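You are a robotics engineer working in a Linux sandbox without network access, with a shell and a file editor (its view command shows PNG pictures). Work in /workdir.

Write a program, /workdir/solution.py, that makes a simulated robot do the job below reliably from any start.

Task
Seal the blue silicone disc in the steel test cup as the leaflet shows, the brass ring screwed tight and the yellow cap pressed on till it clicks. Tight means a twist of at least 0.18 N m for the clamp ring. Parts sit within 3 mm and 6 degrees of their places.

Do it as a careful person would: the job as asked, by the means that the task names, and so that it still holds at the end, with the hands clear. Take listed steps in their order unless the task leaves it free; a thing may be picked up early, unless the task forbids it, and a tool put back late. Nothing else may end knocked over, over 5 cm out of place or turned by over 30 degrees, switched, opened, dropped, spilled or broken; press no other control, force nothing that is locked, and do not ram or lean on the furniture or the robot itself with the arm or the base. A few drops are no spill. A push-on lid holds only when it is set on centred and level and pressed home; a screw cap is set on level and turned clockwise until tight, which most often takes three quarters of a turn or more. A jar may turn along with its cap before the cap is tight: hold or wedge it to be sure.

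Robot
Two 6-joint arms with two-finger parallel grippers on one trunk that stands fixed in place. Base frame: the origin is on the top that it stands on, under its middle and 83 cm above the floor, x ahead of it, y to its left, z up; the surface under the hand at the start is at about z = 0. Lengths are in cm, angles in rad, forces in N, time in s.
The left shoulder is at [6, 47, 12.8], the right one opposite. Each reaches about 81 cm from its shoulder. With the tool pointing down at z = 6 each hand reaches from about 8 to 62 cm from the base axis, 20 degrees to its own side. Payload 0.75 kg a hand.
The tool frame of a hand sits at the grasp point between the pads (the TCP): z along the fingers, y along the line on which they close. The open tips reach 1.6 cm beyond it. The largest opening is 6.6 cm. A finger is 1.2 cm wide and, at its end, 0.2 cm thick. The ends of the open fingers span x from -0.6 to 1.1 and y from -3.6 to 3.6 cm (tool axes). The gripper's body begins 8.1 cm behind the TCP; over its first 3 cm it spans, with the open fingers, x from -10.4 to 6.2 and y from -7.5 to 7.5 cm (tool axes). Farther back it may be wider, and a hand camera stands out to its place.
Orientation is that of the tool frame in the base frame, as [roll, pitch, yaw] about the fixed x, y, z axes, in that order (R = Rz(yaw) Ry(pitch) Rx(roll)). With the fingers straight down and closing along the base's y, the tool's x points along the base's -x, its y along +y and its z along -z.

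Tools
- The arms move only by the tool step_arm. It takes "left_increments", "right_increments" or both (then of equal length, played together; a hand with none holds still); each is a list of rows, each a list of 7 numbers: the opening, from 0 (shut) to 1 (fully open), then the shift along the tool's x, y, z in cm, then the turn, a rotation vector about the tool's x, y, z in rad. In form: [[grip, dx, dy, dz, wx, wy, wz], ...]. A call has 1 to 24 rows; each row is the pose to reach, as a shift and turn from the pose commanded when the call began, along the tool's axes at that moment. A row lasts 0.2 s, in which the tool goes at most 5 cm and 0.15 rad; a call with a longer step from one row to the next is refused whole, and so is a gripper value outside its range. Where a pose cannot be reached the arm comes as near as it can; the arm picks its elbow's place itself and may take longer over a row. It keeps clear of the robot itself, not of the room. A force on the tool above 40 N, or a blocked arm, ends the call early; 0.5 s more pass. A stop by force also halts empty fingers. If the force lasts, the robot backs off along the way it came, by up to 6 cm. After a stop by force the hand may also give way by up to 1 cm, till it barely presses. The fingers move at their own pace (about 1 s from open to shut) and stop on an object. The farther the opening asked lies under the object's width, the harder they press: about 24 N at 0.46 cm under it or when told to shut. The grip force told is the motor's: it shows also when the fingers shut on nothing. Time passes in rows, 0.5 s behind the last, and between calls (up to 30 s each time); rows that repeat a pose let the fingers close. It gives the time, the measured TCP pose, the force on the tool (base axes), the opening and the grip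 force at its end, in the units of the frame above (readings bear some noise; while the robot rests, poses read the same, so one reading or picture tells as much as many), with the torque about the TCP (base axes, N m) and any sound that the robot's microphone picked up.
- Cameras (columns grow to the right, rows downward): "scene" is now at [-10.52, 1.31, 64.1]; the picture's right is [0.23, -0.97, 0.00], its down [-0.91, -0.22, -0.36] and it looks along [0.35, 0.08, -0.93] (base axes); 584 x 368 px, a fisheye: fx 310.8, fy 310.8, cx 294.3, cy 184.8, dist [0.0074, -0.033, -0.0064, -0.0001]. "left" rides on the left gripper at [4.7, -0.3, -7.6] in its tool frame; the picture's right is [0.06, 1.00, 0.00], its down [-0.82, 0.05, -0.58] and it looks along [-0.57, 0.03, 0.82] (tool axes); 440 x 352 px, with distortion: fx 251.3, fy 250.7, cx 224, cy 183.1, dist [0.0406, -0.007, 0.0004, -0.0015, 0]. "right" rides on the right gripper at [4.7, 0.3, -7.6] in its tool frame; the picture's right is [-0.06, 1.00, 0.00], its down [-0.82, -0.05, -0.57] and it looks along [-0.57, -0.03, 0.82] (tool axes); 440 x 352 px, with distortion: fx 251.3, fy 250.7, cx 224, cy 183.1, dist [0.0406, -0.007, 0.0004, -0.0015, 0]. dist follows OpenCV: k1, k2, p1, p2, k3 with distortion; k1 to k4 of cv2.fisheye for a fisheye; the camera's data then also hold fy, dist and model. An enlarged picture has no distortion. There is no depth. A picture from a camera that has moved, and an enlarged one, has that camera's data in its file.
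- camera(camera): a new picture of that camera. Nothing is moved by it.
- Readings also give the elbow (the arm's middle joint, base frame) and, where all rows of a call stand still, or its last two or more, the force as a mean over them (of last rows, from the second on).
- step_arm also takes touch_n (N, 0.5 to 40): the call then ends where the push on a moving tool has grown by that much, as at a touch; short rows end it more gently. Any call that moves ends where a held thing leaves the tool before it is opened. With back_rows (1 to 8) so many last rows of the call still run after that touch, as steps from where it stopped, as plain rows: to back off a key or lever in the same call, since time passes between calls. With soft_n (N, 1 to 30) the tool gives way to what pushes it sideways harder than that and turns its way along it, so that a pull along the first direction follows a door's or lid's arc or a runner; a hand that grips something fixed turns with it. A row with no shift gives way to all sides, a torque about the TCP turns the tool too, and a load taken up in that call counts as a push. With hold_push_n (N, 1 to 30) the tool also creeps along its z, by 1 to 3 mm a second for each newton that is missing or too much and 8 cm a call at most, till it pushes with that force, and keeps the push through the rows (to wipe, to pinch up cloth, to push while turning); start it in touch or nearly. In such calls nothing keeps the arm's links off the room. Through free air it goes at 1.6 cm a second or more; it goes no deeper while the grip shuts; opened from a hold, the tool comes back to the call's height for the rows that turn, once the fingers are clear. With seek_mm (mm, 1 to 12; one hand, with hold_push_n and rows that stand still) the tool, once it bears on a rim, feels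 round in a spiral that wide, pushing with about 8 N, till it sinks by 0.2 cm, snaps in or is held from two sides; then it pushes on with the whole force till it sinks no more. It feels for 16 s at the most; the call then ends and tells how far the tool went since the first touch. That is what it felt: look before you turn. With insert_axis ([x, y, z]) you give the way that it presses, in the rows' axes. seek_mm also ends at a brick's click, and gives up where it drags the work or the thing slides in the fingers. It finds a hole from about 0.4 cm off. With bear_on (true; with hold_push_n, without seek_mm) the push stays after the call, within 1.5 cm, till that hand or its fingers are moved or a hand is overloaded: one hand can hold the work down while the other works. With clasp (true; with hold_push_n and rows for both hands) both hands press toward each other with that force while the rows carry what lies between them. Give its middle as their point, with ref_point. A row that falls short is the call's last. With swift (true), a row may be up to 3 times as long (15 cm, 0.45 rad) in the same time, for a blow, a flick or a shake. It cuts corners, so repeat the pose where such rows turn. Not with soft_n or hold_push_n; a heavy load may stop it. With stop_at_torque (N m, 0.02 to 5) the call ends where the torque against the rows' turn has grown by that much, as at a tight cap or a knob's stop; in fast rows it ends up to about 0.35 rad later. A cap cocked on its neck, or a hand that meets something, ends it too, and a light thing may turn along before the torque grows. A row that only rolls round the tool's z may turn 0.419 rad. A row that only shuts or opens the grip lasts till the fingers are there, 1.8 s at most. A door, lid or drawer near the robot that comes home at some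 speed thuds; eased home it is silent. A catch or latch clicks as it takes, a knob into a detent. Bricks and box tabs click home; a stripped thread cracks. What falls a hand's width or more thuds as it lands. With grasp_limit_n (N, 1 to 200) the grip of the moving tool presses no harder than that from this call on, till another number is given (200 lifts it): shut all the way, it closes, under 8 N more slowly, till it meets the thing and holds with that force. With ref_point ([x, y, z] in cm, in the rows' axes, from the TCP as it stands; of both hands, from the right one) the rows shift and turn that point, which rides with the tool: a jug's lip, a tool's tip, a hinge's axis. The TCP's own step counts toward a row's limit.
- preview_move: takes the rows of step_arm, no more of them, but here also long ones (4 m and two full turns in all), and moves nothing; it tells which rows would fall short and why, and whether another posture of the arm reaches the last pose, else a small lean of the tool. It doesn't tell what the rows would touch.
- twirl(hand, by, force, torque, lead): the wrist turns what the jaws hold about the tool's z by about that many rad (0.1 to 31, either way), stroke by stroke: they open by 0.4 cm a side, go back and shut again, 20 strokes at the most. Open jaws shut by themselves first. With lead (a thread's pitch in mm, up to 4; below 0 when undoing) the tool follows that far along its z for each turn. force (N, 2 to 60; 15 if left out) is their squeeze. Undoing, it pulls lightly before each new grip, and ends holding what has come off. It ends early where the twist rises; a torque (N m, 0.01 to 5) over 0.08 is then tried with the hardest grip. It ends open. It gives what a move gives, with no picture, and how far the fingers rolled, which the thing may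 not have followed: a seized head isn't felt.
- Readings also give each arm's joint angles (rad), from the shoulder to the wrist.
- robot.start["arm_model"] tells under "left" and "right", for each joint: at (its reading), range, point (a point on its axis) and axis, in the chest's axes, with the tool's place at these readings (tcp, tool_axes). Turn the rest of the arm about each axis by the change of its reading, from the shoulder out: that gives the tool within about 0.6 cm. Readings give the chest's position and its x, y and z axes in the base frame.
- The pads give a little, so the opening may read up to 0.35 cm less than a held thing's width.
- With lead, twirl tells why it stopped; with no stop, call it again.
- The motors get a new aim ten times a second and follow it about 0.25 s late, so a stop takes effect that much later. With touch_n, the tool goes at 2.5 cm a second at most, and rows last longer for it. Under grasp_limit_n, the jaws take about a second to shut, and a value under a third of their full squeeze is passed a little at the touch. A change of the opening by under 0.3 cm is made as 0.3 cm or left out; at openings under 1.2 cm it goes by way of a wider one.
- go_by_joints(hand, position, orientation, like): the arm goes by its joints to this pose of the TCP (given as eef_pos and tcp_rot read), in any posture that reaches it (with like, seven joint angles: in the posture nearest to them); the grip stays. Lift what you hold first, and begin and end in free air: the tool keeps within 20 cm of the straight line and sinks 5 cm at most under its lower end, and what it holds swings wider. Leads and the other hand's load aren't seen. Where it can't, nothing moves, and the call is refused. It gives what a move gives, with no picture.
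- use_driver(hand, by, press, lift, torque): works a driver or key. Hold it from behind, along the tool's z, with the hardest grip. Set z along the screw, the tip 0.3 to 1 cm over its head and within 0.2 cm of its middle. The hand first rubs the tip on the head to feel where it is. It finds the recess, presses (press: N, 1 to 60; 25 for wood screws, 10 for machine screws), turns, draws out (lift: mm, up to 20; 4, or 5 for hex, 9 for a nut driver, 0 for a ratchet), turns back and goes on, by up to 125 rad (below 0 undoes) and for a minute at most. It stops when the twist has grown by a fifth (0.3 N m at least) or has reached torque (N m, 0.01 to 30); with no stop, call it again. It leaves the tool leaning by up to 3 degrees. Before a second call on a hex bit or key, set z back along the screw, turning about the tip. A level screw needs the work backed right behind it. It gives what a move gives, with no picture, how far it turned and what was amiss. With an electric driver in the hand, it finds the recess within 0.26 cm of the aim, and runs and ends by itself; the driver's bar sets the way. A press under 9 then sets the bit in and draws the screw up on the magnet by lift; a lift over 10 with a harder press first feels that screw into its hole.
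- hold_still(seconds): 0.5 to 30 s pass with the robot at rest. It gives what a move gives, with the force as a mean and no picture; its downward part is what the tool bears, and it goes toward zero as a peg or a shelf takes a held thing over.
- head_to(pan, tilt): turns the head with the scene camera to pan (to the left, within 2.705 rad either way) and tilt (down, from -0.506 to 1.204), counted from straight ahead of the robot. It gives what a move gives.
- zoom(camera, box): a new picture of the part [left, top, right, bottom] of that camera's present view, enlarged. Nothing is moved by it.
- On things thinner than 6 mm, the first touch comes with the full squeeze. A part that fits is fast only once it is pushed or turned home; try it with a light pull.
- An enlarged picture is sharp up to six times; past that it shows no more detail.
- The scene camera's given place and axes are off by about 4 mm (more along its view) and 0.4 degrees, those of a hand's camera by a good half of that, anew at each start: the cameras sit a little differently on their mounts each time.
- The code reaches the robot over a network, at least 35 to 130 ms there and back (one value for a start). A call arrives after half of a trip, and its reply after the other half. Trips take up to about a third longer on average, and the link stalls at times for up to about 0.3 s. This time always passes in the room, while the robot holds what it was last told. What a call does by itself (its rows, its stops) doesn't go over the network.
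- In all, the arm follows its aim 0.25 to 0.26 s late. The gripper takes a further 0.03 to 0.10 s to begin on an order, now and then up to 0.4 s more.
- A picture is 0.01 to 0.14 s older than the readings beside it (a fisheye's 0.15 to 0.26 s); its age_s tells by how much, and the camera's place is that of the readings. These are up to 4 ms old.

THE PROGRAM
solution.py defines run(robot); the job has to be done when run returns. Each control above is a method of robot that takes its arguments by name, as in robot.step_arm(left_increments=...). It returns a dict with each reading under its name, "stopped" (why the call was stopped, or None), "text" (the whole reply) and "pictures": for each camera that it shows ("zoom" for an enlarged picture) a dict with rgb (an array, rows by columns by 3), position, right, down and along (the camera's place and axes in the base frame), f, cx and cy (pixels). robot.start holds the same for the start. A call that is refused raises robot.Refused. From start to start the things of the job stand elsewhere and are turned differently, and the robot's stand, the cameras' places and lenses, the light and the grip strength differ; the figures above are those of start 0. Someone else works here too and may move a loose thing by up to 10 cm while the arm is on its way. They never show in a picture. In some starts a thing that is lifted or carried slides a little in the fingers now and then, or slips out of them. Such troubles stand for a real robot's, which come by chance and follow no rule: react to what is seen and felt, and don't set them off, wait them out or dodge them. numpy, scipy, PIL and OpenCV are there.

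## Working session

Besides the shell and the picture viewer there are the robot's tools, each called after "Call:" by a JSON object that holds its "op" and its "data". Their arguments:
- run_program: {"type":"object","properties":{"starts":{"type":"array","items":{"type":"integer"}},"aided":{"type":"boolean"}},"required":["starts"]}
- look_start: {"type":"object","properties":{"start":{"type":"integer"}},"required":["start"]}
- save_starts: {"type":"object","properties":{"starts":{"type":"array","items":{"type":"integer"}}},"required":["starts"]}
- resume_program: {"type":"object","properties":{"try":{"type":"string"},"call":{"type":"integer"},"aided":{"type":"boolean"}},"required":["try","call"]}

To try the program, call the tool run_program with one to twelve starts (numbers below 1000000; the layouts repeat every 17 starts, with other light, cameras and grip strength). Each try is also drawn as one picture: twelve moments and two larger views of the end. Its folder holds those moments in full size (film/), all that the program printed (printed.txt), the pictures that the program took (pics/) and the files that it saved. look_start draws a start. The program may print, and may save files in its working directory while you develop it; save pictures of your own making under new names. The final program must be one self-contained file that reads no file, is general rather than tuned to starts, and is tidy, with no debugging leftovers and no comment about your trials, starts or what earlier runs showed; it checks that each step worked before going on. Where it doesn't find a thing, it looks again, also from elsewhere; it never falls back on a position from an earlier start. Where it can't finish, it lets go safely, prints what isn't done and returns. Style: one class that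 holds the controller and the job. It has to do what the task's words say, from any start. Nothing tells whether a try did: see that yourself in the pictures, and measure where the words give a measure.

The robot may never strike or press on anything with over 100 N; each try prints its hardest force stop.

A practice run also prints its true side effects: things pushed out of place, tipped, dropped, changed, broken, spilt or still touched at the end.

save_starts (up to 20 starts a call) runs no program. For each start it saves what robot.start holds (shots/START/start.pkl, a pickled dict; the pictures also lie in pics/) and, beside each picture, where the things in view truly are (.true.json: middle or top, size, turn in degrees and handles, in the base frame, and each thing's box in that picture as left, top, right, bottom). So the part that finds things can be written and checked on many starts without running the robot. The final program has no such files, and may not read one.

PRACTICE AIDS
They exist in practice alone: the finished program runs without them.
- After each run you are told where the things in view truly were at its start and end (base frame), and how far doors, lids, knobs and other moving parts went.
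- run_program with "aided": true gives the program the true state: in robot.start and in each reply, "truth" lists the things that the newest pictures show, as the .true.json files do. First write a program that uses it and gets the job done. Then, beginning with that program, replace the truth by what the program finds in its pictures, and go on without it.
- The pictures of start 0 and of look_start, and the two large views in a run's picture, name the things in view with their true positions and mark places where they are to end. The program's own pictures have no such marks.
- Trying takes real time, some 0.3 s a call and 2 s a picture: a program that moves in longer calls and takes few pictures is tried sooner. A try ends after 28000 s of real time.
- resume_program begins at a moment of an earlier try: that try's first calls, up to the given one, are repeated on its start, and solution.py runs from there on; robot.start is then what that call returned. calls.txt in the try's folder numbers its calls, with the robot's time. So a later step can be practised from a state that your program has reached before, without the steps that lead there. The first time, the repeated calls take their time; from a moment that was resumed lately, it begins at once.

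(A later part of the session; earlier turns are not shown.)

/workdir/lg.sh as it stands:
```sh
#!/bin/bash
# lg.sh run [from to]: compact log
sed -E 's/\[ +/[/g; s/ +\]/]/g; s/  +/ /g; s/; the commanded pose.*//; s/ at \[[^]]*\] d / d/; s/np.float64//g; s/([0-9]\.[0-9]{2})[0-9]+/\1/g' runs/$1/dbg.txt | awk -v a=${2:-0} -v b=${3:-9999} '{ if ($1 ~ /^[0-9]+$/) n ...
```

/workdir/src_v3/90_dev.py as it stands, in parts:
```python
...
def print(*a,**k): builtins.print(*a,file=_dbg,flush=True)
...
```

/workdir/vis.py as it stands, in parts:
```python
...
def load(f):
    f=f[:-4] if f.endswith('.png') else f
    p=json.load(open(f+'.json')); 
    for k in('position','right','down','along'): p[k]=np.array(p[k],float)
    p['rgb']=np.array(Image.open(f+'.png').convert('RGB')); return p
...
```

View /tmp/a.png

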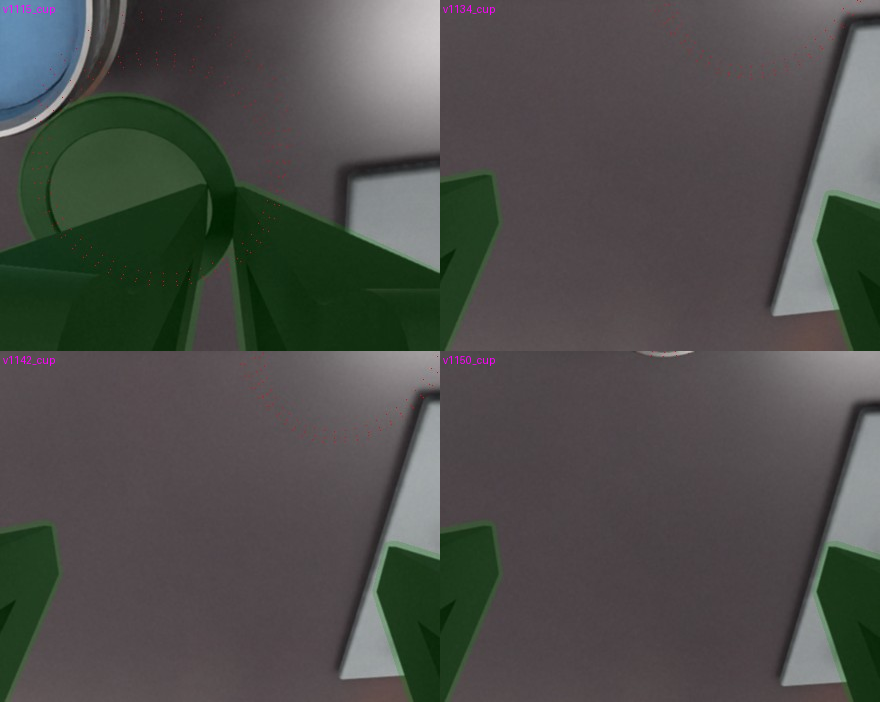

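```bash
cd /workdir && cat runs/04[5-9]*/dbg.txt runs/05*/dbg.txt | grep STOPPED | sed -E 's/^[0-9]+ //; s/[0-9]+(\.[0-9]+)?/N/g; s/left|right/H/' | sort | uniq -c; python3 - <<'E'
import pickle,numpy as np
from scipy.spatial.transform import Rotation as R
np.set_printoptions(suppress=True,precision=2,linewidth=200)
L=pickle.load(open('/workdir/runs/049_start43/log.pkl','rb'))
for i,e in enumerate(L):
    r=e['r']
    if r.get('stopped') and 'force' in r['stopped']:
        print(r['text'][:900])
        for f in L[i-2:i+4]:
            print(f['n'],f['name'],f['r'].get('left_eef_pos'),f['r'].get('left_tcp_rot'),f['r'].get('left_force'),f['cmd']['left'][0],R.from_matrix(f['cmd']['left'][1]).as_euler('xyz'),len(f['kw'].get('left_increments',[])))
E
./lg.sh 049_start43 1040 1088
```

```text
     12 STOPPED stopped in row N (H hand): the force on the tool passed its limit at N N (the readings are from after the stop); the commanded pose is now the measured one
     39 STOPPED stopped in row N (H hand): the held thing left the tool; the commanded pose is now the measured one
     28 STOPPED stopped in row N (H hand): the torque grew by the amount asked; the commanded pose is now the measured one
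time: 999.4
left_eef_pos: [29.28, 25.94, 2.34]
left_tcp_rot: [3.109, 0.031, -3.131]
left_force: [-1.4, 1.7, 0.1]
left_wrist_torque: [-0.1, -0.07, -0.04]
left_opening: 5.4
left_finger_force: 0.1
left_joint angles: [0.764, 0.096, 0.0, 2.194, -0.059, 0.852, 0.813]
left_elbow: [12.4, 40.9, 42.09]
right_eef_pos: [21.86, -35.15, 24.93]
right_tcp_rot: [3.128, 0.0, -3.14]
right_force: [0.3, -0.3, 0.3]
right_wrist_torque: [0.0, -0.01, 0.0]
right_opening: 6.59
right_finger_force: 0.1
right_joint angles: [0.63, -0.536, 0.0, 1.997, 0.012, 1.672, 0.63]
right_elbow: [-2.2, -53.02, 41.59]
left joints allow a turn about the tool's z of: [3.84, -2.094]
chest position: [0.01, 0.0, 12.8]
chest axes: [[1.0, 0.0, 0.0], [0.0, 1.0, 0.0], [0.0, 0.0, 1.0]]
head pan, tilt: [0.0, 1.201]
stops so far: 1, the hardest at 40 N
stopped in row 4 (left hand): the force on the tool passed its limit at 40 N (the readings a
905 zoom None None None [28.64 26.27  1.16] [ 3.09  0.01 -3.13] 0
906 step_arm [29.3, 25.92, 2.35] [3.112, 0.033, -3.131] [-3.7, 6.4, 24.2] [28.64 26.27  1.16] [ 3.09  0.01 -3.13] 4
907 step_arm [29.28, 25.94, 2.34] [3.109, 0.031, -3.131] [-1.4, 1.7, 0.1] [28.61 26.3   1.06] [ 3.09  0.   -3.13] 4
908 step_arm [29.29, 25.93, 2.34] [3.109, 0.031, -3.131] [-2.8, 2.7, 3.7] [28.68 26.42  1.32] [ 3.08  0.   -3.13] 4
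909 step_arm [29.29, 25.94, 2.34] [3.109, 0.031, -3.131] [0.1, 0.3, 16.6] [28.53 26.56  0.98] [ 3.07 -0.01 -3.13] 4
910 step_arm [29.3, 25.93, 2.34] [3.109, 0.031, -3.131] [-3.3, 3.2, 15.1] [28.37 26.71  0.64] [ 3.07 -0.01 -3.13] 4
time: 1010.4
left_eef_pos: [29.29, 25.94, 2.33]
left_tcp_rot: [3.105, 0.024, -3.129]
left_force: [-1.4, 3.2, 0.7]
left_wrist_torque: [-0.21, -0.06, 0.04]
left_opening: 5.4
left_finger_force: 0.1
left_joint angles: [0.763, 0.101, 0.0, 2.187, -0.056, 0.862, 0.81]
left_elbow: [12.49, 40.81, 42.0]
right_eef_pos: [21.86, -35.15, 24.93]
right_tcp_rot: [3.128, 0.0, -3.14]
right_force: [0.3, 0.2, 0.3]
right_wrist_torque: [0.01, -0.01, 0.0]
right_opening: 6.59
right_finger_force: 0.1
right_joint angles: [0.63, -0.536, 0.0, 1.997, 0.012, 1.672, 0.63]
right_elbow: [-2.2, -53.02, 41.59]
left joints allow a turn about the tool's z of: [3.84, -2.269]
chest position: [0.01, 0.0, 12.8]
chest axes: [[1.0, 0.0, 0.0], [0.0, 1.0, 0.0], [0.0, 0.0, 1.0]]
head pan, tilt: [0.0, 1.201]
stops so far: 2, the hardest at 42 N
stopped in row 4 (left hand): the force on the tool passed its limit at 42 N (the readings 
914 zoom None None None [28.16 26.92  0.11] [ 3.05 -0.03 -3.13] 0
915 step_arm [29.3, 25.91, 2.33] [3.107, 0.026, -3.13] [-5.6, 6.7, 26.4] [28.16 26.92  0.11] [ 3.05 -0.03 -3.13] 4
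916 step_arm [29.29, 25.94, 2.33] [3.105, 0.024, -3.129] [-1.4, 3.2, 0.7] [28.14 26.93  0.01] [ 3.05 -0.03 -3.13] 4
917 step_arm [29.29, 25.93, 2.33] [3.105, 0.023, -3.128] [0.4, -0.3, 6.2] [28.13 26.95  0.25] [ 3.05 -0.03 -3.13] 4
918 step_arm [29.3, 25.93, 2.33] [3.103, 0.021, -3.128] [-3.1, 0.8, 10.1] [27.98 27.09 -0.07] [ 3.04 -0.04 -3.13] 4
919 step_arm [29.3, 25.92, 2.33] [3.103, 0.019, -3.128] [-0.9, 3.0, 15.7] [27.83 27.24 -0.38] [ 3.03 -0.05 -3.13] 4
time: 1021.5
left_eef_pos: [29.29, 25.93, 2.33]
left_tcp_rot: [3.103, 0.019, -3.126]
left_force: [-0.8, 1.6, 1.0]
left_wrist_torque: [-0.18, -0.08, 0.0]
left_opening: 5.4
left_finger_force: 0.1
left_joint angles: [0.761, 0.105, 0.0, 2.183, -0.052, 0.869, 0.812]
left_elbow: [12.6, 40.8, 42.02]
right_eef_pos: [21.86, -35.15, 24.93]
right_tcp_rot: [3.128, 0.0, -3.14]
right_force: [0.2, 0.2, -0.2]
right_wrist_torque: [0.04, 0.02, 0.01]
right_opening: 6.59
right_finger_force: 0.1
right_joint angles: [0.63, -0.536, 0.0, 1.997, 0.012, 1.672, 0.63]
right_elbow: [-2.2, -53.02, 41.59]
left joints allow a turn about the tool's z of: [3.84, -2.269]
chest position: [0.01, 0.0, 12.8]
chest axes: [[1.0, 0.0, 0.0], [0.0, 1.0, 0.0], [0.0, 0.0, 1.0]]
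head pan, tilt: [0.0, 1.201]
stops so far: 3, the hardest at 42 N
stopped in row 4 (left hand): the force on the tool passed its limit at 40 N (the readings 
923 zoom None None None [27.61 27.45 -0.89] [ 3.02 -0.06 -3.13] 0
924 step_arm [29.3, 25.91, 2.33] [3.105, 0.021, -3.126] [-5.1, 5.3, 23.3] [27.61 27.45 -0.89] [ 3.02 -0.06 -3.13] 4
925 step_arm [29.29, 25.93, 2.33] [3.103, 0.019, -3.126] [-0.8, 1.6, 1.0] [27.52 27.53 -0.98] [ 3.02 -0.06 -3.13] 4
926 step_arm [29.29, 25.93, 2.33] [3.103, 0.018, -3.124] [0.5, -0.3, 4.8] [27.56 27.48 -0.74] [ 3.02 -0.06 -3.13] 4
927 step_arm [29.3, 25.92, 2.34] [3.103, 0.016, -3.122] [-2.7, 2.4, 11.1] [27.39 27.64 -1.06] [ 3.01 -0.07 -3.13] 4
928 step_arm [29.3, 25.93, 2.33] [3.103, 0.016, -3.122] [-1.8, 1.5, 12.5] [27.22 27.8  -1.37] [ 3.01 -0.08 -3.13] 4
time: 1056.5
left_eef_pos: [29.06, 25.63, 2.37]
left_tcp_rot: [3.117, 0.031, 3.012]
left_force: [-2.4, 1.8, -0.7]
left_wrist_torque: [-0.09, -0.08, 0.0]
left_opening: 5.35
left_finger_force: 0.1
left_joint angles: [0.771, 0.093, 0.0, 2.199, -0.049, 0.841, 0.674]
left_elbow: [12.19, 41.0, 42.09]
right_eef_pos: [21.86, -35.15, 24.93]
right_tcp_rot: [3.128, 0.0, -3.14]
right_force: [-0.4, -0.5, -0.3]
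right_wrist_torque: [0.03, 0.01, -0.02]
right_opening: 6.59
right_finger_force: 0.0
right_joint angles: [0.63, -0.536, 0.0, 1.997, 0.012, 1.672, 0.63]
right_elbow: [-2.2, -53.02, 41.59]
left joints allow a turn about the tool's z of: [3.665, -2.269]
chest position: [0.01, 0.0, 12.8]
chest axes: [[1.0, 0.0, 0.0], [0.0, 1.0, 0.0], [0.0, 0.0, 1.0]]
head pan, tilt: [0.0, 1.201]
stops so far: 4, the hardest at 42 N
stopped in row 3 (left hand): the force on the tool passed its limit at 40 N (the rea
958 step_arm [29.52, 25.68, 2.33] [3.107, 0.018, -3.122] [0.4, 0.1, 20.2] [26.97 28.05 -1.87] [ 2.99 -0.09 -3.12] 2
959 step_arm [29.14, 25.57, 2.37] [3.119, 0.039, 3.013] [-5.3, -0.2, 21.7] [26.97 28.05 -1.87] [ 2.99 -0.09 -3.12] 5
960 step_arm [29.06, 25.63, 2.37] [3.117, 0.031, 3.012] [-2.4, 1.8, -0.7] [26.8  28.14 -1.95] [ 3.02 -0.1   3.01] 4
961 step_arm [29.12, 25.62, 2.35] [3.122, 0.03, 3.018] [-1.5, -1.4, 6.4] [26.78 28.13 -1.82] [ 3.02 -0.1   3.01] 4
962 step_arm [29.13, 25.63, 2.36] [3.124, 0.028, 3.02] [-2.2, -2.2, 11.7] [26.79 28.52 -2.14] [ 3.01 -0.11  3.03] 4
963 step_arm [29.14, 25.64, 2.36] [3.128, 0.026, 3.025] [-1.8, -3.8, 14.2] [26.73 28.92 -2.43] [ 3.   -0.12  3.04] 4
time: 1064.6
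left_eef_pos: [29.13, 25.71, 2.39]
left_tcp_rot: [3.13, 0.018, 3.032]
left_force: [-1.7, 1.2, -0.5]
left_wrist_torque: [-0.13, -0.04, 0.03]
left_opening: 5.35
left_finger_force: 0.0
left_joint angles: [0.757, 0.093, 0.0, 2.197, -0.028, 0.845, 0.665]
left_elbow: [12.31, 41.02, 42.08]
right_eef_pos: [21.86, -35.15, 24.93]
right_tcp_rot: [3.128, 0.0, -3.14]
right_force: [0.0, -0.6, -0.4]
right_wrist_torque: [0.01, 0.0, 0.02]
right_opening: 6.59
right_finger_force: 0.0
right_joint angles: [0.63, -0.536, 0.0, 1.997, 0.012, 1.672, 0.63]
right_elbow: [-2.2, -53.02, 41.59]
left joints allow a turn about the tool's z of: [3.665, -2.269]
chest position: [0.01, 0.0, 12.8]
chest axes: [[1.0, 0.0, 0.0], [0.0, 1.0, 0.0], [0.0, 0.0, 1.0]]
head pan, tilt: [0.0, 1.201]
stops so far: 5, the hardest at 44 N
stopped in row 4 (left hand): the force on the tool passed its limit at 44 N (the readi
964 step_arm [29.15, 25.65, 2.36] [3.129, 0.025, 3.028] [-4.6, -2.0, 19.1] [26.72 29.16 -2.59] [ 3.   -0.13  3.04] 4
965 step_arm [29.16, 25.66, 2.36] [3.129, 0.025, 3.03] [-4.5, -3.8, 22.8] [26.71 29.34 -2.7 ] [ 3.   -0.13  3.05] 4
966 step_arm [29.13, 25.71, 2.39] [3.13, 0.018, 3.032] [-1.7, 1.2, -0.5] [26.7 29.5 -2.8] [ 2.99 -0.13  3.05] 4
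967 step_arm [29.16, 25.73, 2.39] [3.131, 0.017, 3.04] [-2.9, -0.1, 7.0] [26.58 29.06 -2.57] [ 3.01 -0.14  3.06] 4
968 zoom None None None [26.53 29.41 -2.91] [ 3.   -0.15  3.07] 0
969 step_arm [29.18, 25.72, 2.39] [3.129, 0.019, 3.038] [-2.7, 1.1, 7.1] [26.53 29.41 -2.91] [ 3.   -0.15  3.07] 1
time: 1099.4
left_eef_pos: [29.74, 25.38, 2.33]
left_tcp_rot: [3.107, 0.014, 3.025]
left_force: [-1.8, 1.3, 0.0]
left_wrist_torque: [-0.16, -0.07, 0.0]
left_opening: 5.4
left_finger_force: 0.2
left_joint angles: [0.761, 0.122, 0.0, 2.159, -0.047, 0.871, 0.675]
left_elbow: [12.91, 40.4, 41.9]
right_eef_pos: [21.86, -35.15, 24.93]
right_tcp_rot: [3.128, 0.0, -3.14]
right_force: [-0.5, -0.4, 0.5]
right_wrist_torque: [0.0, 0.04, -0.04]
right_opening: 6.59
right_finger_force: 0.1
right_joint angles: [0.63, -0.536, 0.0, 1.997, 0.012, 1.672, 0.63]
right_elbow: [-2.2, -53.02, 41.59]
left joints allow a turn about the tool's z of: [3.665, -2.269]
chest position: [0.01, 0.0, 12.8]
chest axes: [[1.0, 0.0, 0.0], [0.0, 1.0, 0.0], [0.0, 0.0, 1.0]]
head pan, tilt: [0.0, 1.201]
stops so far: 6, the hardest at 44 N
stopped in row 3 (left hand): the force on the tool passed its limit at 40 N (the readings
992 step_arm [29.74, 25.39, 2.33] [3.108, 0.017, 3.024] [-3.6, 0.7, 25.9] [26.64 29.5  -3.75] [ 2.97 -0.16  3.05] 4
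993 step_arm [29.74, 25.39, 2.33] [3.108, 0.016, 3.024] [-8.4, 3.0, 26.1] [26.63 29.65 -3.93] [ 2.97 -0.17  3.06] 4
994 step_arm [29.74, 25.38, 2.33] [3.107, 0.014, 3.025] [-1.8, 1.3, 0.0] [26.62 29.73 -4.03] [ 2.97 -0.17  3.06] 4
995 step_arm [29.75, 25.36, 2.32] [3.107, 0.005, 3.026] [-1.2, 0.9, 9.2] [26.48 29.66 -3.67] [ 2.96 -0.18  3.06] 4
996 step_arm [29.77, 25.31, 2.32] [3.11, 0.007, 3.032] [-2.0, -0.6, 18.1] [26.42 29.89 -3.98] [ 2.95 -0.19  3.07] 4
997 step_arm [29.77, 25.3, 2.32] [3.11, 0.005, 3.033] [-6.5, 3.7, 13.6] [26.37 30.13 -4.28] [ 2.95 -0.2   3.07] 4
time: 1110.3
left_eef_pos: [29.84, 25.27, 2.32]
left_tcp_rot: [3.112, -0.009, 3.037]
left_force: [-2.0, 3.2, 1.0]
left_wrist_torque: [-0.04, -0.09, -0.04]
left_opening: 5.37
left_finger_force: 0.1
left_joint angles: [0.75, 0.134, 0.0, 2.142, -0.023, 0.892, 0.66]
left_elbow: [13.3, 40.19, 41.7]
right_eef_pos: [21.86, -35.15, 24.93]
right_tcp_rot: [3.128, 0.0, -3.14]
right_force: [-0.4, -0.3, -0.6]
right_wrist_torque: [0.0, -0.01, -0.02]
right_opening: 6.59
right_finger_force: 0.0
right_joint angles: [0.63, -0.536, 0.0, 1.997, 0.012, 1.672, 0.63]
right_elbow: [-2.2, -53.02, 41.59]
left joints allow a turn about the tool's z of: [3.665, -2.269]
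chest position: [0.01, 0.0, 12.8]
chest axes: [[1.0, 0.0, 0.0], [0.0, 1.0, 0.0], [0.0, 0.0, 1.0]]
head pan, tilt: [0.0, 1.201]
stops so far: 7, the hardest at 44 N
stopped in row 3 (left hand): the force on the tool passed its limit at 40 N (the read
1001 step_arm [29.81, 25.27, 2.32] [3.11, -0.005, 3.033] [-6.7, 2.7, 22.4] [26.47 30.37 -4.59] [ 2.94 -0.21  3.08] 4
1002 step_arm [29.82, 25.27, 2.32] [3.112, -0.007, 3.035] [-11.6, 6.4, 21.8] [26.46 30.5  -4.73] [ 2.94 -0.21  3.09] 4
1003 step_arm [29.84, 25.27, 2.32] [3.112, -0.009, 3.037] [-2.0, 3.2, 1.0] [26.69 30.41 -4.77] [ 2.94 -0.21  3.09] 4
1004 step_arm [29.85, 25.28, 2.31] [3.111, -0.014, 3.041] [-0.4, -0.6, 7.9] [26.27 30.21 -4.48] [ 2.95 -0.23  3.09] 4
1005 step_arm [29.86, 25.27, 2.32] [3.113, -0.016, 3.042] [-3.6, 1.7, 12.8] [26.19 30.49 -4.75] [ 2.94 -0.24  3.1 ] 4
1006 step_arm [29.87, 25.29, 2.32] [3.115, -0.018, 3.047] [-3.5, 0.4, 13.6] [26.1  30.76 -5.02] [ 2.93 -0.25  3.11] 4
time: 1123.9
left_eef_pos: [29.94, 25.28, 2.33]
left_tcp_rot: [3.115, -0.033, 3.059]
left_force: [-1.8, 1.2, 0.2]
left_wrist_torque: [-0.01, -0.08, -0.01]
left_opening: 5.4
left_finger_force: 0.0
left_joint angles: [0.737, 0.145, 0.0, 2.126, 0.0, 0.915, 0.654]
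left_elbow: [13.61, 40.1, 41.61]
right_eef_pos: [21.86, -35.15, 24.93]
right_tcp_rot: [3.128, 0.0, -3.14]
right_force: [-0.2, 0.5, -0.7]
right_wrist_torque: [0.04, 0.02, 0.0]
right_opening: 6.59
right_finger_force: 0.0
right_joint angles: [0.63, -0.536, 0.0, 1.997, 0.012, 1.672, 0.63]
right_elbow: [-2.2, -53.02, 41.59]
left joints allow a turn about the tool's z of: [3.665, -2.269]
chest position: [0.01, 0.0, 12.8]
chest axes: [[1.0, 0.0, 0.0], [0.0, 1.0, 0.0], [0.0, 0.0, 1.0]]
head pan, tilt: [0.0, 1.201]
stops so far: 8, the hardest at 44 N
stopped in row 3 (left hand): the force on the tool passed its limit at 42 N (the readings
1012 step_arm [29.93, 25.28, 2.33] [3.117, -0.03, 3.058] [-8.1, 2.7, 22.4] [26.05 31.39 -5.56] [ 2.92 -0.26  3.13] 4
1013 step_arm [29.94, 25.29, 2.32] [3.115, -0.031, 3.059] [-9.1, 1.9, 26.1] [26.1  31.42 -5.68] [ 2.92 -0.27  3.13] 4
1014 step_arm [29.94, 25.28, 2.33] [3.115, -0.033, 3.059] [-1.8, 1.2, 0.2] [26.06 31.5  -5.76] [ 2.91 -0.27  3.13] 4
1015 step_arm [29.95, 25.3, 2.32] [3.115, -0.038, 3.063] [0.8, -2.9, 7.7] [25.7  31.22 -5.44] [ 2.92 -0.29 -3.14] 4
1016 step_arm [29.95, 25.3, 2.33] [3.119, -0.043, 3.067] [-1.9, -1.0, 14.0] [25.56 31.52 -5.71] [ 2.91 -0.3  -3.13] 4
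1017 zoom None None None [25.41 31.8  -5.97] [ 2.9  -0.31 -3.12] 0
time: 1155.8
left_eef_pos: [30.04, 25.47, 2.36]
left_tcp_rot: [3.105, 0.047, 3.009]
left_force: [-1.6, 1.8, 0.0]
left_wrist_torque: [-0.16, -0.08, 0.02]
left_opening: 5.32
left_finger_force: 0.5
left_joint angles: [0.766, 0.112, 0.0, 2.173, -0.079, 0.843, 0.684]
left_elbow: [12.7, 40.62, 42.02]
right_eef_pos: [21.86, -35.15, 24.93]
right_tcp_rot: [3.128, 0.0, -3.14]
right_force: [-0.2, 0.2, -0.2]
right_wrist_torque: [-0.01, -0.01, -0.02]
right_opening: 6.59
right_finger_force: 0.0
right_joint angles: [0.63, -0.536, 0.0, 1.997, 0.012, 1.672, 0.63]
right_elbow: [-2.2, -53.02, 41.59]
left joints allow a turn about the tool's z of: [3.665, -2.269]
chest position: [0.01, 0.0, 12.8]
chest axes: [[1.0, 0.0, 0.0], [0.0, 1.0, 0.0], [0.0, 0.0, 1.0]]
head pan, tilt: [0.0, 1.201]
stops so far: 9, the hardest at 44 N
stopped in row 4 (left hand): the force on the tool passed its limit at 42 N (the re
1042 step_arm [30.12, 25.48, 2.36] [3.105, 0.049, 3.012] [7.4, -1.9, 11.6] [24.25 31.94 -6.05] [ 2.9  -0.26  3.06] 4
1043 zoom None None None [24.13 31.98 -6.1 ] [ 2.9  -0.27  3.06] 0
1044 step_arm [30.04, 25.47, 2.36] [3.105, 0.047, 3.009] [-1.6, 1.8, 0.0] [24.13 31.98 -6.1 ] [ 2.9  -0.27  3.06] 4
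1045 step_arm [30.05, 25.47, 2.37] [3.101, 0.049, 3.006] [-0.6, 1.7, 4.4] [24.62 31.94 -5.98] [ 2.9  -0.25  3.06] 4
1046 step_arm [30.05, 25.45, 2.37] [3.101, 0.049, 3.007] [0.5, 1.2, 9.7] [24.29 32.13 -6.2 ] [ 2.89 -0.26  3.05] 4
1047 step_arm [30.04, 25.46, 2.37] [3.1, 0.05, 3.009] [2.7, -0.8, 13.9] [23.94 32.32 -6.41] [ 2.89 -0.27  3.05] 4
time: 1168.4
left_eef_pos: [30.04, 25.46, 2.39]
left_tcp_rot: [3.096, 0.051, 3.005]
left_force: [-0.1, 2.0, -0.4]
left_wrist_torque: [-0.16, -0.08, 0.02]
left_opening: 5.32
left_finger_force: 0.7
left_joint angles: [0.771, 0.112, 0.0, 2.171, -0.087, 0.846, 0.695]
left_elbow: [12.68, 40.51, 41.89]
right_eef_pos: [21.86, -35.15, 24.93]
right_tcp_rot: [3.128, 0.0, -3.14]
right_force: [-0.8, 0.1, -0.2]
right_wrist_torque: [0.0, -0.01, -0.01]
right_opening: 6.59
right_finger_force: 0.1
right_joint angles: [0.63, -0.536, 0.0, 1.997, 0.012, 1.672, 0.63]
right_elbow: [-2.2, -53.02, 41.59]
left joints allow a turn about the tool's z of: [3.665, -2.269]
chest position: [0.01, 0.0, 12.8]
chest axes: [[1.0, 0.0, 0.0], [0.0, 1.0, 0.0], [0.0, 0.0, 1.0]]
head pan, tilt: [0.0, 1.201]
stops so far: 10, the hardest at 44 N
stopped in row 4 (left hand): the force on the tool passed its limit at 41 N (the r
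1052 zoom None None None [23.29 32.67 -6.8 ] [ 2.87 -0.29  3.05] 0
1053 step_arm [30.05, 25.46, 2.38] [3.1, 0.051, 3.007] [2.2, 0.6, 20.7] [23.29 32.67 -6.8 ] [ 2.87 -0.29  3.05] 4
1054 step_arm [30.04, 25.46, 2.39] [3.096, 0.051, 3.005] [-0.1, 2.0, -0.4] [23.15 32.73 -6.85] [ 2.87 -0.29  3.05] 4
1055 step_arm [30.04, 25.45, 2.39] [3.094, 0.052, 3.004] [0.2, 0.5, 6.5] [23.49 32.69 -6.68] [ 2.87 -0.28  3.05] 4
1056 step_arm [30.04, 25.45, 2.41] [3.091, 0.056, 3.002] [0.7, 2.2, 10.2] [23.1  32.9  -6.88] [ 2.86 -0.29  3.05] 4
1057 step_arm [30.05, 25.45, 2.4] [3.092, 0.054, 3.002] [2.8, -0.1, 9.9] [22.7  33.11 -7.06] [ 2.85 -0.3   3.05] 4
time: 1179.3
left_eef_pos: [30.04, 25.43, 2.44]
left_tcp_rot: [3.081, 0.063, 2.997]
left_force: [-1.9, 1.5, -0.2]
left_wrist_torque: [-0.12, -0.1, 0.04]
left_opening: 5.29
left_finger_force: 0.1
left_joint angles: [0.785, 0.112, 0.0, 2.171, -0.115, 0.848, 0.716]
left_elbow: [12.61, 40.49, 42.0]
right_eef_pos: [21.86, -35.15, 24.93]
right_tcp_rot: [3.128, 0.0, -3.14]
right_force: [0.2, 0.2, -0.2]
right_wrist_torque: [-0.01, 0.02, 0.03]
right_opening: 6.59
right_finger_force: 0.1
right_joint angles: [0.63, -0.536, 0.0, 1.997, 0.012, 1.672, 0.63]
right_elbow: [-2.2, -53.02, 41.59]
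left joints allow a turn about the tool's z of: [3.665, -2.269]
chest position: [0.01, 0.0, 12.8]
chest axes: [[1.0, 0.0, 0.0], [0.0, 1.0, 0.0], [0.0, 0.0, 1.0]]
head pan, tilt: [0.0, 1.201]
stops so far: 11, the hardest at 45 N
stopped in row 3 (left hand): the force on the tool passed its limit at 45 N (the read
1061 zoom None None None [22.02 33.41 -7.36] [ 2.83 -0.32  3.04] 0
1062 step_arm [30.05, 25.44, 2.41] [3.087, 0.061, 2.997] [5.4, -0.4, 21.8] [22.02 33.41 -7.36] [ 2.83 -0.32  3.04] 4
1063 step_arm [30.04, 25.43, 2.44] [3.081, 0.063, 2.997] [-1.9, 1.5, -0.2] [21.87 33.49 -7.41] [ 2.83 -0.32  3.04] 4
1064 step_arm [30.05, 25.41, 2.44] [3.08, 0.066, 2.993] [-2.3, 0.0, 9.3] [22.41 33.51 -7.24] [ 2.82 -0.3   3.03] 4
1065 step_arm [30.05, 25.42, 2.44] [3.079, 0.066, 2.991] [2.2, -1.8, 12.1] [22.   33.76 -7.46] [ 2.81 -0.31  3.03] 4
1066 step_arm [30.05, 25.41, 2.45] [3.077, 0.07, 2.991] [1.6, 0.5, 15.7] [21.58 34.03 -7.65] [ 2.8  -0.33  3.03] 4
time: 1198.5
left_eef_pos: [29.52, 25.76, 2.38]
left_tcp_rot: [3.096, 0.031, 3.12]
left_force: [1.2, -1.4, 7.4]
left_wrist_torque: [-0.36, 0.1, 0.12]
left_opening: 5.35
left_finger_force: 0.3
left_joint angles: [0.77, 0.11, 0.0, 2.176, -0.07, 0.866, 0.794]
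left_elbow: [12.59, 40.59, 42.0]
right_eef_pos: [21.86, -35.15, 24.93]
right_tcp_rot: [3.128, 0.0, -3.14]
right_force: [0.8, 1.1, 0.3]
right_wrist_torque: [-0.05, -0.03, -0.01]
right_opening: 6.59
right_finger_force: 0.0
right_joint angles: [0.63, -0.536, 0.0, 1.997, 0.012, 1.672, 0.63]
right_elbow: [-2.2, -53.02, 41.59]
left joints allow a turn about the tool's z of: [3.84, -2.269]
chest position: [0.01, 0.0, 12.8]
chest axes: [[1.0, 0.0, 0.0001], [0.0, 1.0, 0.0001], [-0.0001, -0.0001, 1.0]]
head pan, tilt: [0.0, 1.201]
stops so far: 12, the hardest at 51 N
stopped in row 4 (left hand): the force on the tool passed its limit at 51 N (
1079 step_arm [29.79, 25.31, 2.47] [3.072, 0.065, 2.984] [2.1, -1.0, 19.0] [20.85 34.41 -7.94] [ 2.79 -0.35  3.02] 2
1080 step_arm [29.82, 25.58, 2.5] [3.065, 0.061, 2.985] [-0.2, 3.7, 23.3] [20.85 34.41 -7.94] [ 2.79 -0.35  3.02] 2
1081 step_arm [29.52, 25.76, 2.38] [3.096, 0.031, 3.12] [1.2, -1.4, 7.4] [20.85 34.41 -7.94] [ 2.79 -0.35  3.02] 7
1082 step_arm [29.67, 25.75, 2.44] [3.086, 0.043, 3.075] [0.3, 0.2, 2.3] [20.63 34.46 -7.62] [ 2.77 -0.33 -3.12] 1
1083 step_arm [29.77, 25.72, 7.54] [3.075, 0.067, 3.03] [0.9, 0.9, 2.3] [20.63 34.46 -7.62] [ 2.77 -0.33 -3.12] 9
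1084 step_arm [21.53, 34.48, 22.22] [-3.077, -0.045, 3.091] [0.0, 1.3, 2.3] [22.34 33.05 -3.39] [ 2.77 -0.34  3.12] 11
1043 1154s gasket OK q0.85 s1.00 tool [0.39 0.08 -0.07] tilt [0.8 -0.2] d[-0.07 0.06 -0.01]
1044 STOPPED stopped in row 4 (left hand): the force on the tool passed its limit at 42 N (the readings are from after the stop)
1052 1166s gasket OK q0.86 s1.00 tool [0.37 0.09 -0.06] tilt [0.8 -0.2] d[-0.06 0. 0.01]
1054 STOPPED stopped in row 4 (left hand): the force on the tool passed its limit at 41 N (the readings are from after the stop)
1061 1177s gasket OK q0.86 s1.00 tool [0.39 0.11 -0.03] tilt [0.8 -0.2] d[0.02 0.02 -0.01]
1063 STOPPED stopped in row 3 (left hand): the force on the tool passed its limit at 45 N (the readings are from after the stop)
1070 1188s gasket OK q0.85 s1.00 tool [0.41 0.09 0.01] tilt [0.8 -0.2] d[0. -0.02 0.02]
1072 jaws 4.2 200.0 -> 4.19 0.8
1075 feel 0.10
1077 jaws 4.2 200.0 -> 4.21 0.1
1079 jaws 4.2 200.0 -> 4.16 0.1
1081 STOPPED stopped in row 4 (left hand): the force on the tool passed its limit at 51 N (the readings are from after the stop)
SETBACK stopped in row 4 (left hand): the force on the tool passed its limit at 51 N (the readings are from after the stop)
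1088 FIND gasket [28.51 24.62 1.8]
```

```bash
cd /workdir && python3 - <<'E'
import pickle,numpy as np
np.set_printoptions(suppress=True,precision=0,linewidth=200)
for run,h in (('053_start50','left'),('053_start46','left'),('053_start50','right'),('053_start48','right')):
    L=pickle.load(open(f'runs/{run}/log.pkl','rb')); S=pickle.load(open(f'runs/{run}/states.pkl','rb'))
    st=[e['n'] for e in L if e['r'].get('stopped') and h in e['r']['stopped']]
    print(run,h,st)
    last=None
    for n in range(20,len(L)-1,22):
        b=pickle.loads(S[n])['band'][h][:,0]*1e3
        if last is None or abs(b-last).max()>0: print('  ',n,b)
        last=b
E
```

```text
053_start50 left [96, 98, 100, 104, 106, 112, 114, 132, 134, 234, 236, 242, 246, 248, 250, 259, 268, 282]
   20 [ 2.  2. -0. -3. -2.  4.]
   42 [ -0.  15.  -4. -11.   3.   3.]
   64 [-2. -3.  1. -6. -5.  5.]
   86 [-0. -2.  3. -6. -3.  4.]
   108 [-0. -2.  3. -6. -2.  4.]
   130 [ 0.  1.  2. -3. -2.  8.]
   174 [-3. 17. -6. -6.  8.  5.]
   196 [-5. 10. -1. -6.  7.  5.]
   218 [-2.  8.  6. -3. -5.  5.]
   240 [-2.  9.  2. -3. -4.  5.]
   262 [-1. 13.  2. -3. -5.  6.]
   306 [-2. 27. -3. -5.  1.  2.]
   328 [ -5.  -5.  13.   2. -12.  -0.]
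   460 [-2. 26. -2. -9. -0.  6.]
   482 [-4. 22.  1. -5. -1.  4.]
053_start46 left [174]
   20 [ 1. -0.  3.  2.  1. -2.]
   42 [ 2.  2. -3. -5.  3.  2.]
   64 [-1.  3. -2. -4.  5. -1.]
   86 [-1.  4. -1. -3.  1. -1.]
   108 [ 1. 14. -3. -7.  1.  1.]
   130 [ 6.  4. -1. -9. -1. 11.]
   152 [ 4. -1. -1. -7. -3.  7.]
   174 [ 3. -1. -1. -6. -4.  7.]
   196 [  1.  16. -10.  -9.   6.   0.]
   218 [ -2. -14.  11.   2. -11.  -4.]
053_start50 right []
   20 [-16. -13.  16.   7.  -6. -15.]
   328 [-1.  1. -3. -0. -4. -4.]
   350 [-2.  4. -0. 12.  0. -6.]
   372 [-1.  6. -1. -2.  4. -0.]
   394 [-3.  4. -3. -3.  3. -2.]
   416 [-1.  5. -4. -3.  1.  1.]
   438 [-2.  3. -2. -4. -0.  2.]
   460 [-10. -15.   9.   8.  -7.  -7.]
053_start48 right [341]
   20 [ -7. -18.  16.   7.  -5.  -9.]
   240 [ 2. -2.  8. -3.  2. -3.]
   262 [-0. -0.  0.  6. -1. -6.]
   284 [-1.  3.  9. -2. -2.  0.]
   306 [ 0.  2.  5. -2. -3.  1.]
   328 [-1.  1.  8. -4. -4.  0.]
   350 [-1.  2.  6. -3. -0.  1.]
   372 [-0.  0. 12. -5. -4. -1.]
   394 [-1.  3. 11. -4. -3. -1.]
```

```bash
cd /workdir && for d in runs/053_* runs/048_*; do echo $(basename $d) $(grep -E "^CAP" $d/dbg.txt | sed -E 's/.* ([-0-9.]+) *\]/\1/') $(grep -E "^PRESS" $d/dbg.txt | tail -1 | cut -c1-80) '|' $(grep -E "^RING" $d/dbg.txt | sed -E 's/.* ([-0-9.]+) *\]/\1/') '|' $(grep -E "^STROKE" $d/dbg.txt | awk '{printf "%.1f/%.2f ",$2,$3}'); done
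```

```text
053_start27 0.6 0.46 PRESS [-0.9, 3.4, 13.3] snap | 1.79 1.62 1.48 1.38 | 5.5/0.08 5.5/0.14 5.5/0.14 3.4/-0.16
053_start34 0.57 0.46 PRESS [0.0, -1.8, 17.4] snap | 1.81 1.63 1.44 1.39 | 5.5/0.15 5.5/0.12 5.5/0.13 2.5/-0.16
053_start35 0.53 0.44 PRESS [0.9, 1.0, 27.9] snap | 1.82 1.65 1.49 1.42 | 5.5/0.14 5.5/0.08 5.5/0.07 3.1/-0.15
053_start39 0.57 0.48 PRESS [-1.7, -4.8, 28.8] snap | 1.82 1.66 1.49 1.41 | 5.5/0.12 5.5/0.13 5.5/0.09 3.0/-0.14
053_start42 0.54 0.42 PRESS [-2.2, -5.8, 14.4] snap | 1.76 1.57 1.42 1.34 | 5.5/0.17 5.5/0.17 5.5/0.10 3.2/-0.17
053_start43 0.53 0.44 PRESS [-0.3, -1.2, 22.6] snap | 1.79 1.63 1.42 1.36 | 5.5/0.15 5.5/0.14 5.5/0.15 2.9/-0.11
053_start46 0.55 0.46 PRESS [2.4, 5.5, 25.1] snap | 1.81 1.67 1.49 1.42 | 5.5/0.12 5.5/0.11 5.5/0.13 4.1/-0.10
053_start48 0.57 0.45 PRESS [5.1, 10.7, 33.1] snap | 1.83 1.66 1.46 1.41 | 5.5/0.14 5.5/0.12 5.5/0.13 5.5/0.01
053_start49 0.57 0.46 PRESS [1.9, 4.0, 34.4] snap | 1.84 1.67 1.49 1.41 | 5.5/0.09 5.5/0.08 5.5/0.10 5.5/0.18
053_start50 0.52 0.43 PRESS [4.3, -8.8, 26.5] snap | 1.84 1.65 1.47 1.39 | 5.5/0.10 5.5/0.06 5.5/0.14 5.5/0.25
048_start18 0.53 0.4 PRESS [-1.2, -2.8, 24.5] snap | 1.79 1.63 1.45 1.41 | 5.5/0.09 5.5/0.12 5.5/0.15 3.0/-0.14
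048_start20 0.56 0.45 PRESS [0.0, -1.7, 22.7] snap | 1.79 1.68 1.53 1.46 | 5.5/0.12 5.5/0.13 5.5/0.09 3.8/-0.15
048_start21 0.55 0.43 PRESS [-0.7, 2.3, 14.9] snap | 1.81 1.63 1.47 1.38 | 5.5/0.10 5.5/0.07 5.5/0.09 2.9/-0.09
048_start22 0.59 0.45 PRESS [-2.7, -10.3, 28.6] snap | 1.82 1.67 1.49 1.41 | 5.5/0.12 5.5/0.07 5.5/0.05 2.4/-0.13
048_start23 0.54 0.43 PRESS [-0.6, -2.1, 26.3] snap | 1.83 1.65 1.5 1.41 | 5.5/0.16 5.5/0.15 5.5/0.12 3.2/-0.14
048_start24 0.55 0.42 PRESS [1.6, 4.3, 23.6] snap | 1.81 1.63 1.44 1.41 | 5.5/0.10 5.5/0.09 5.5/0.12 2.9/-0.14
048_start27 | |
048_start28 0.57 0.46 PRESS [0.7, 1.6, 16.2] snap | 1.86 1.68 1.52 1.46 | 5.5/0.10 5.5/0.11 5.5/0.13 2.4/-0.15
```

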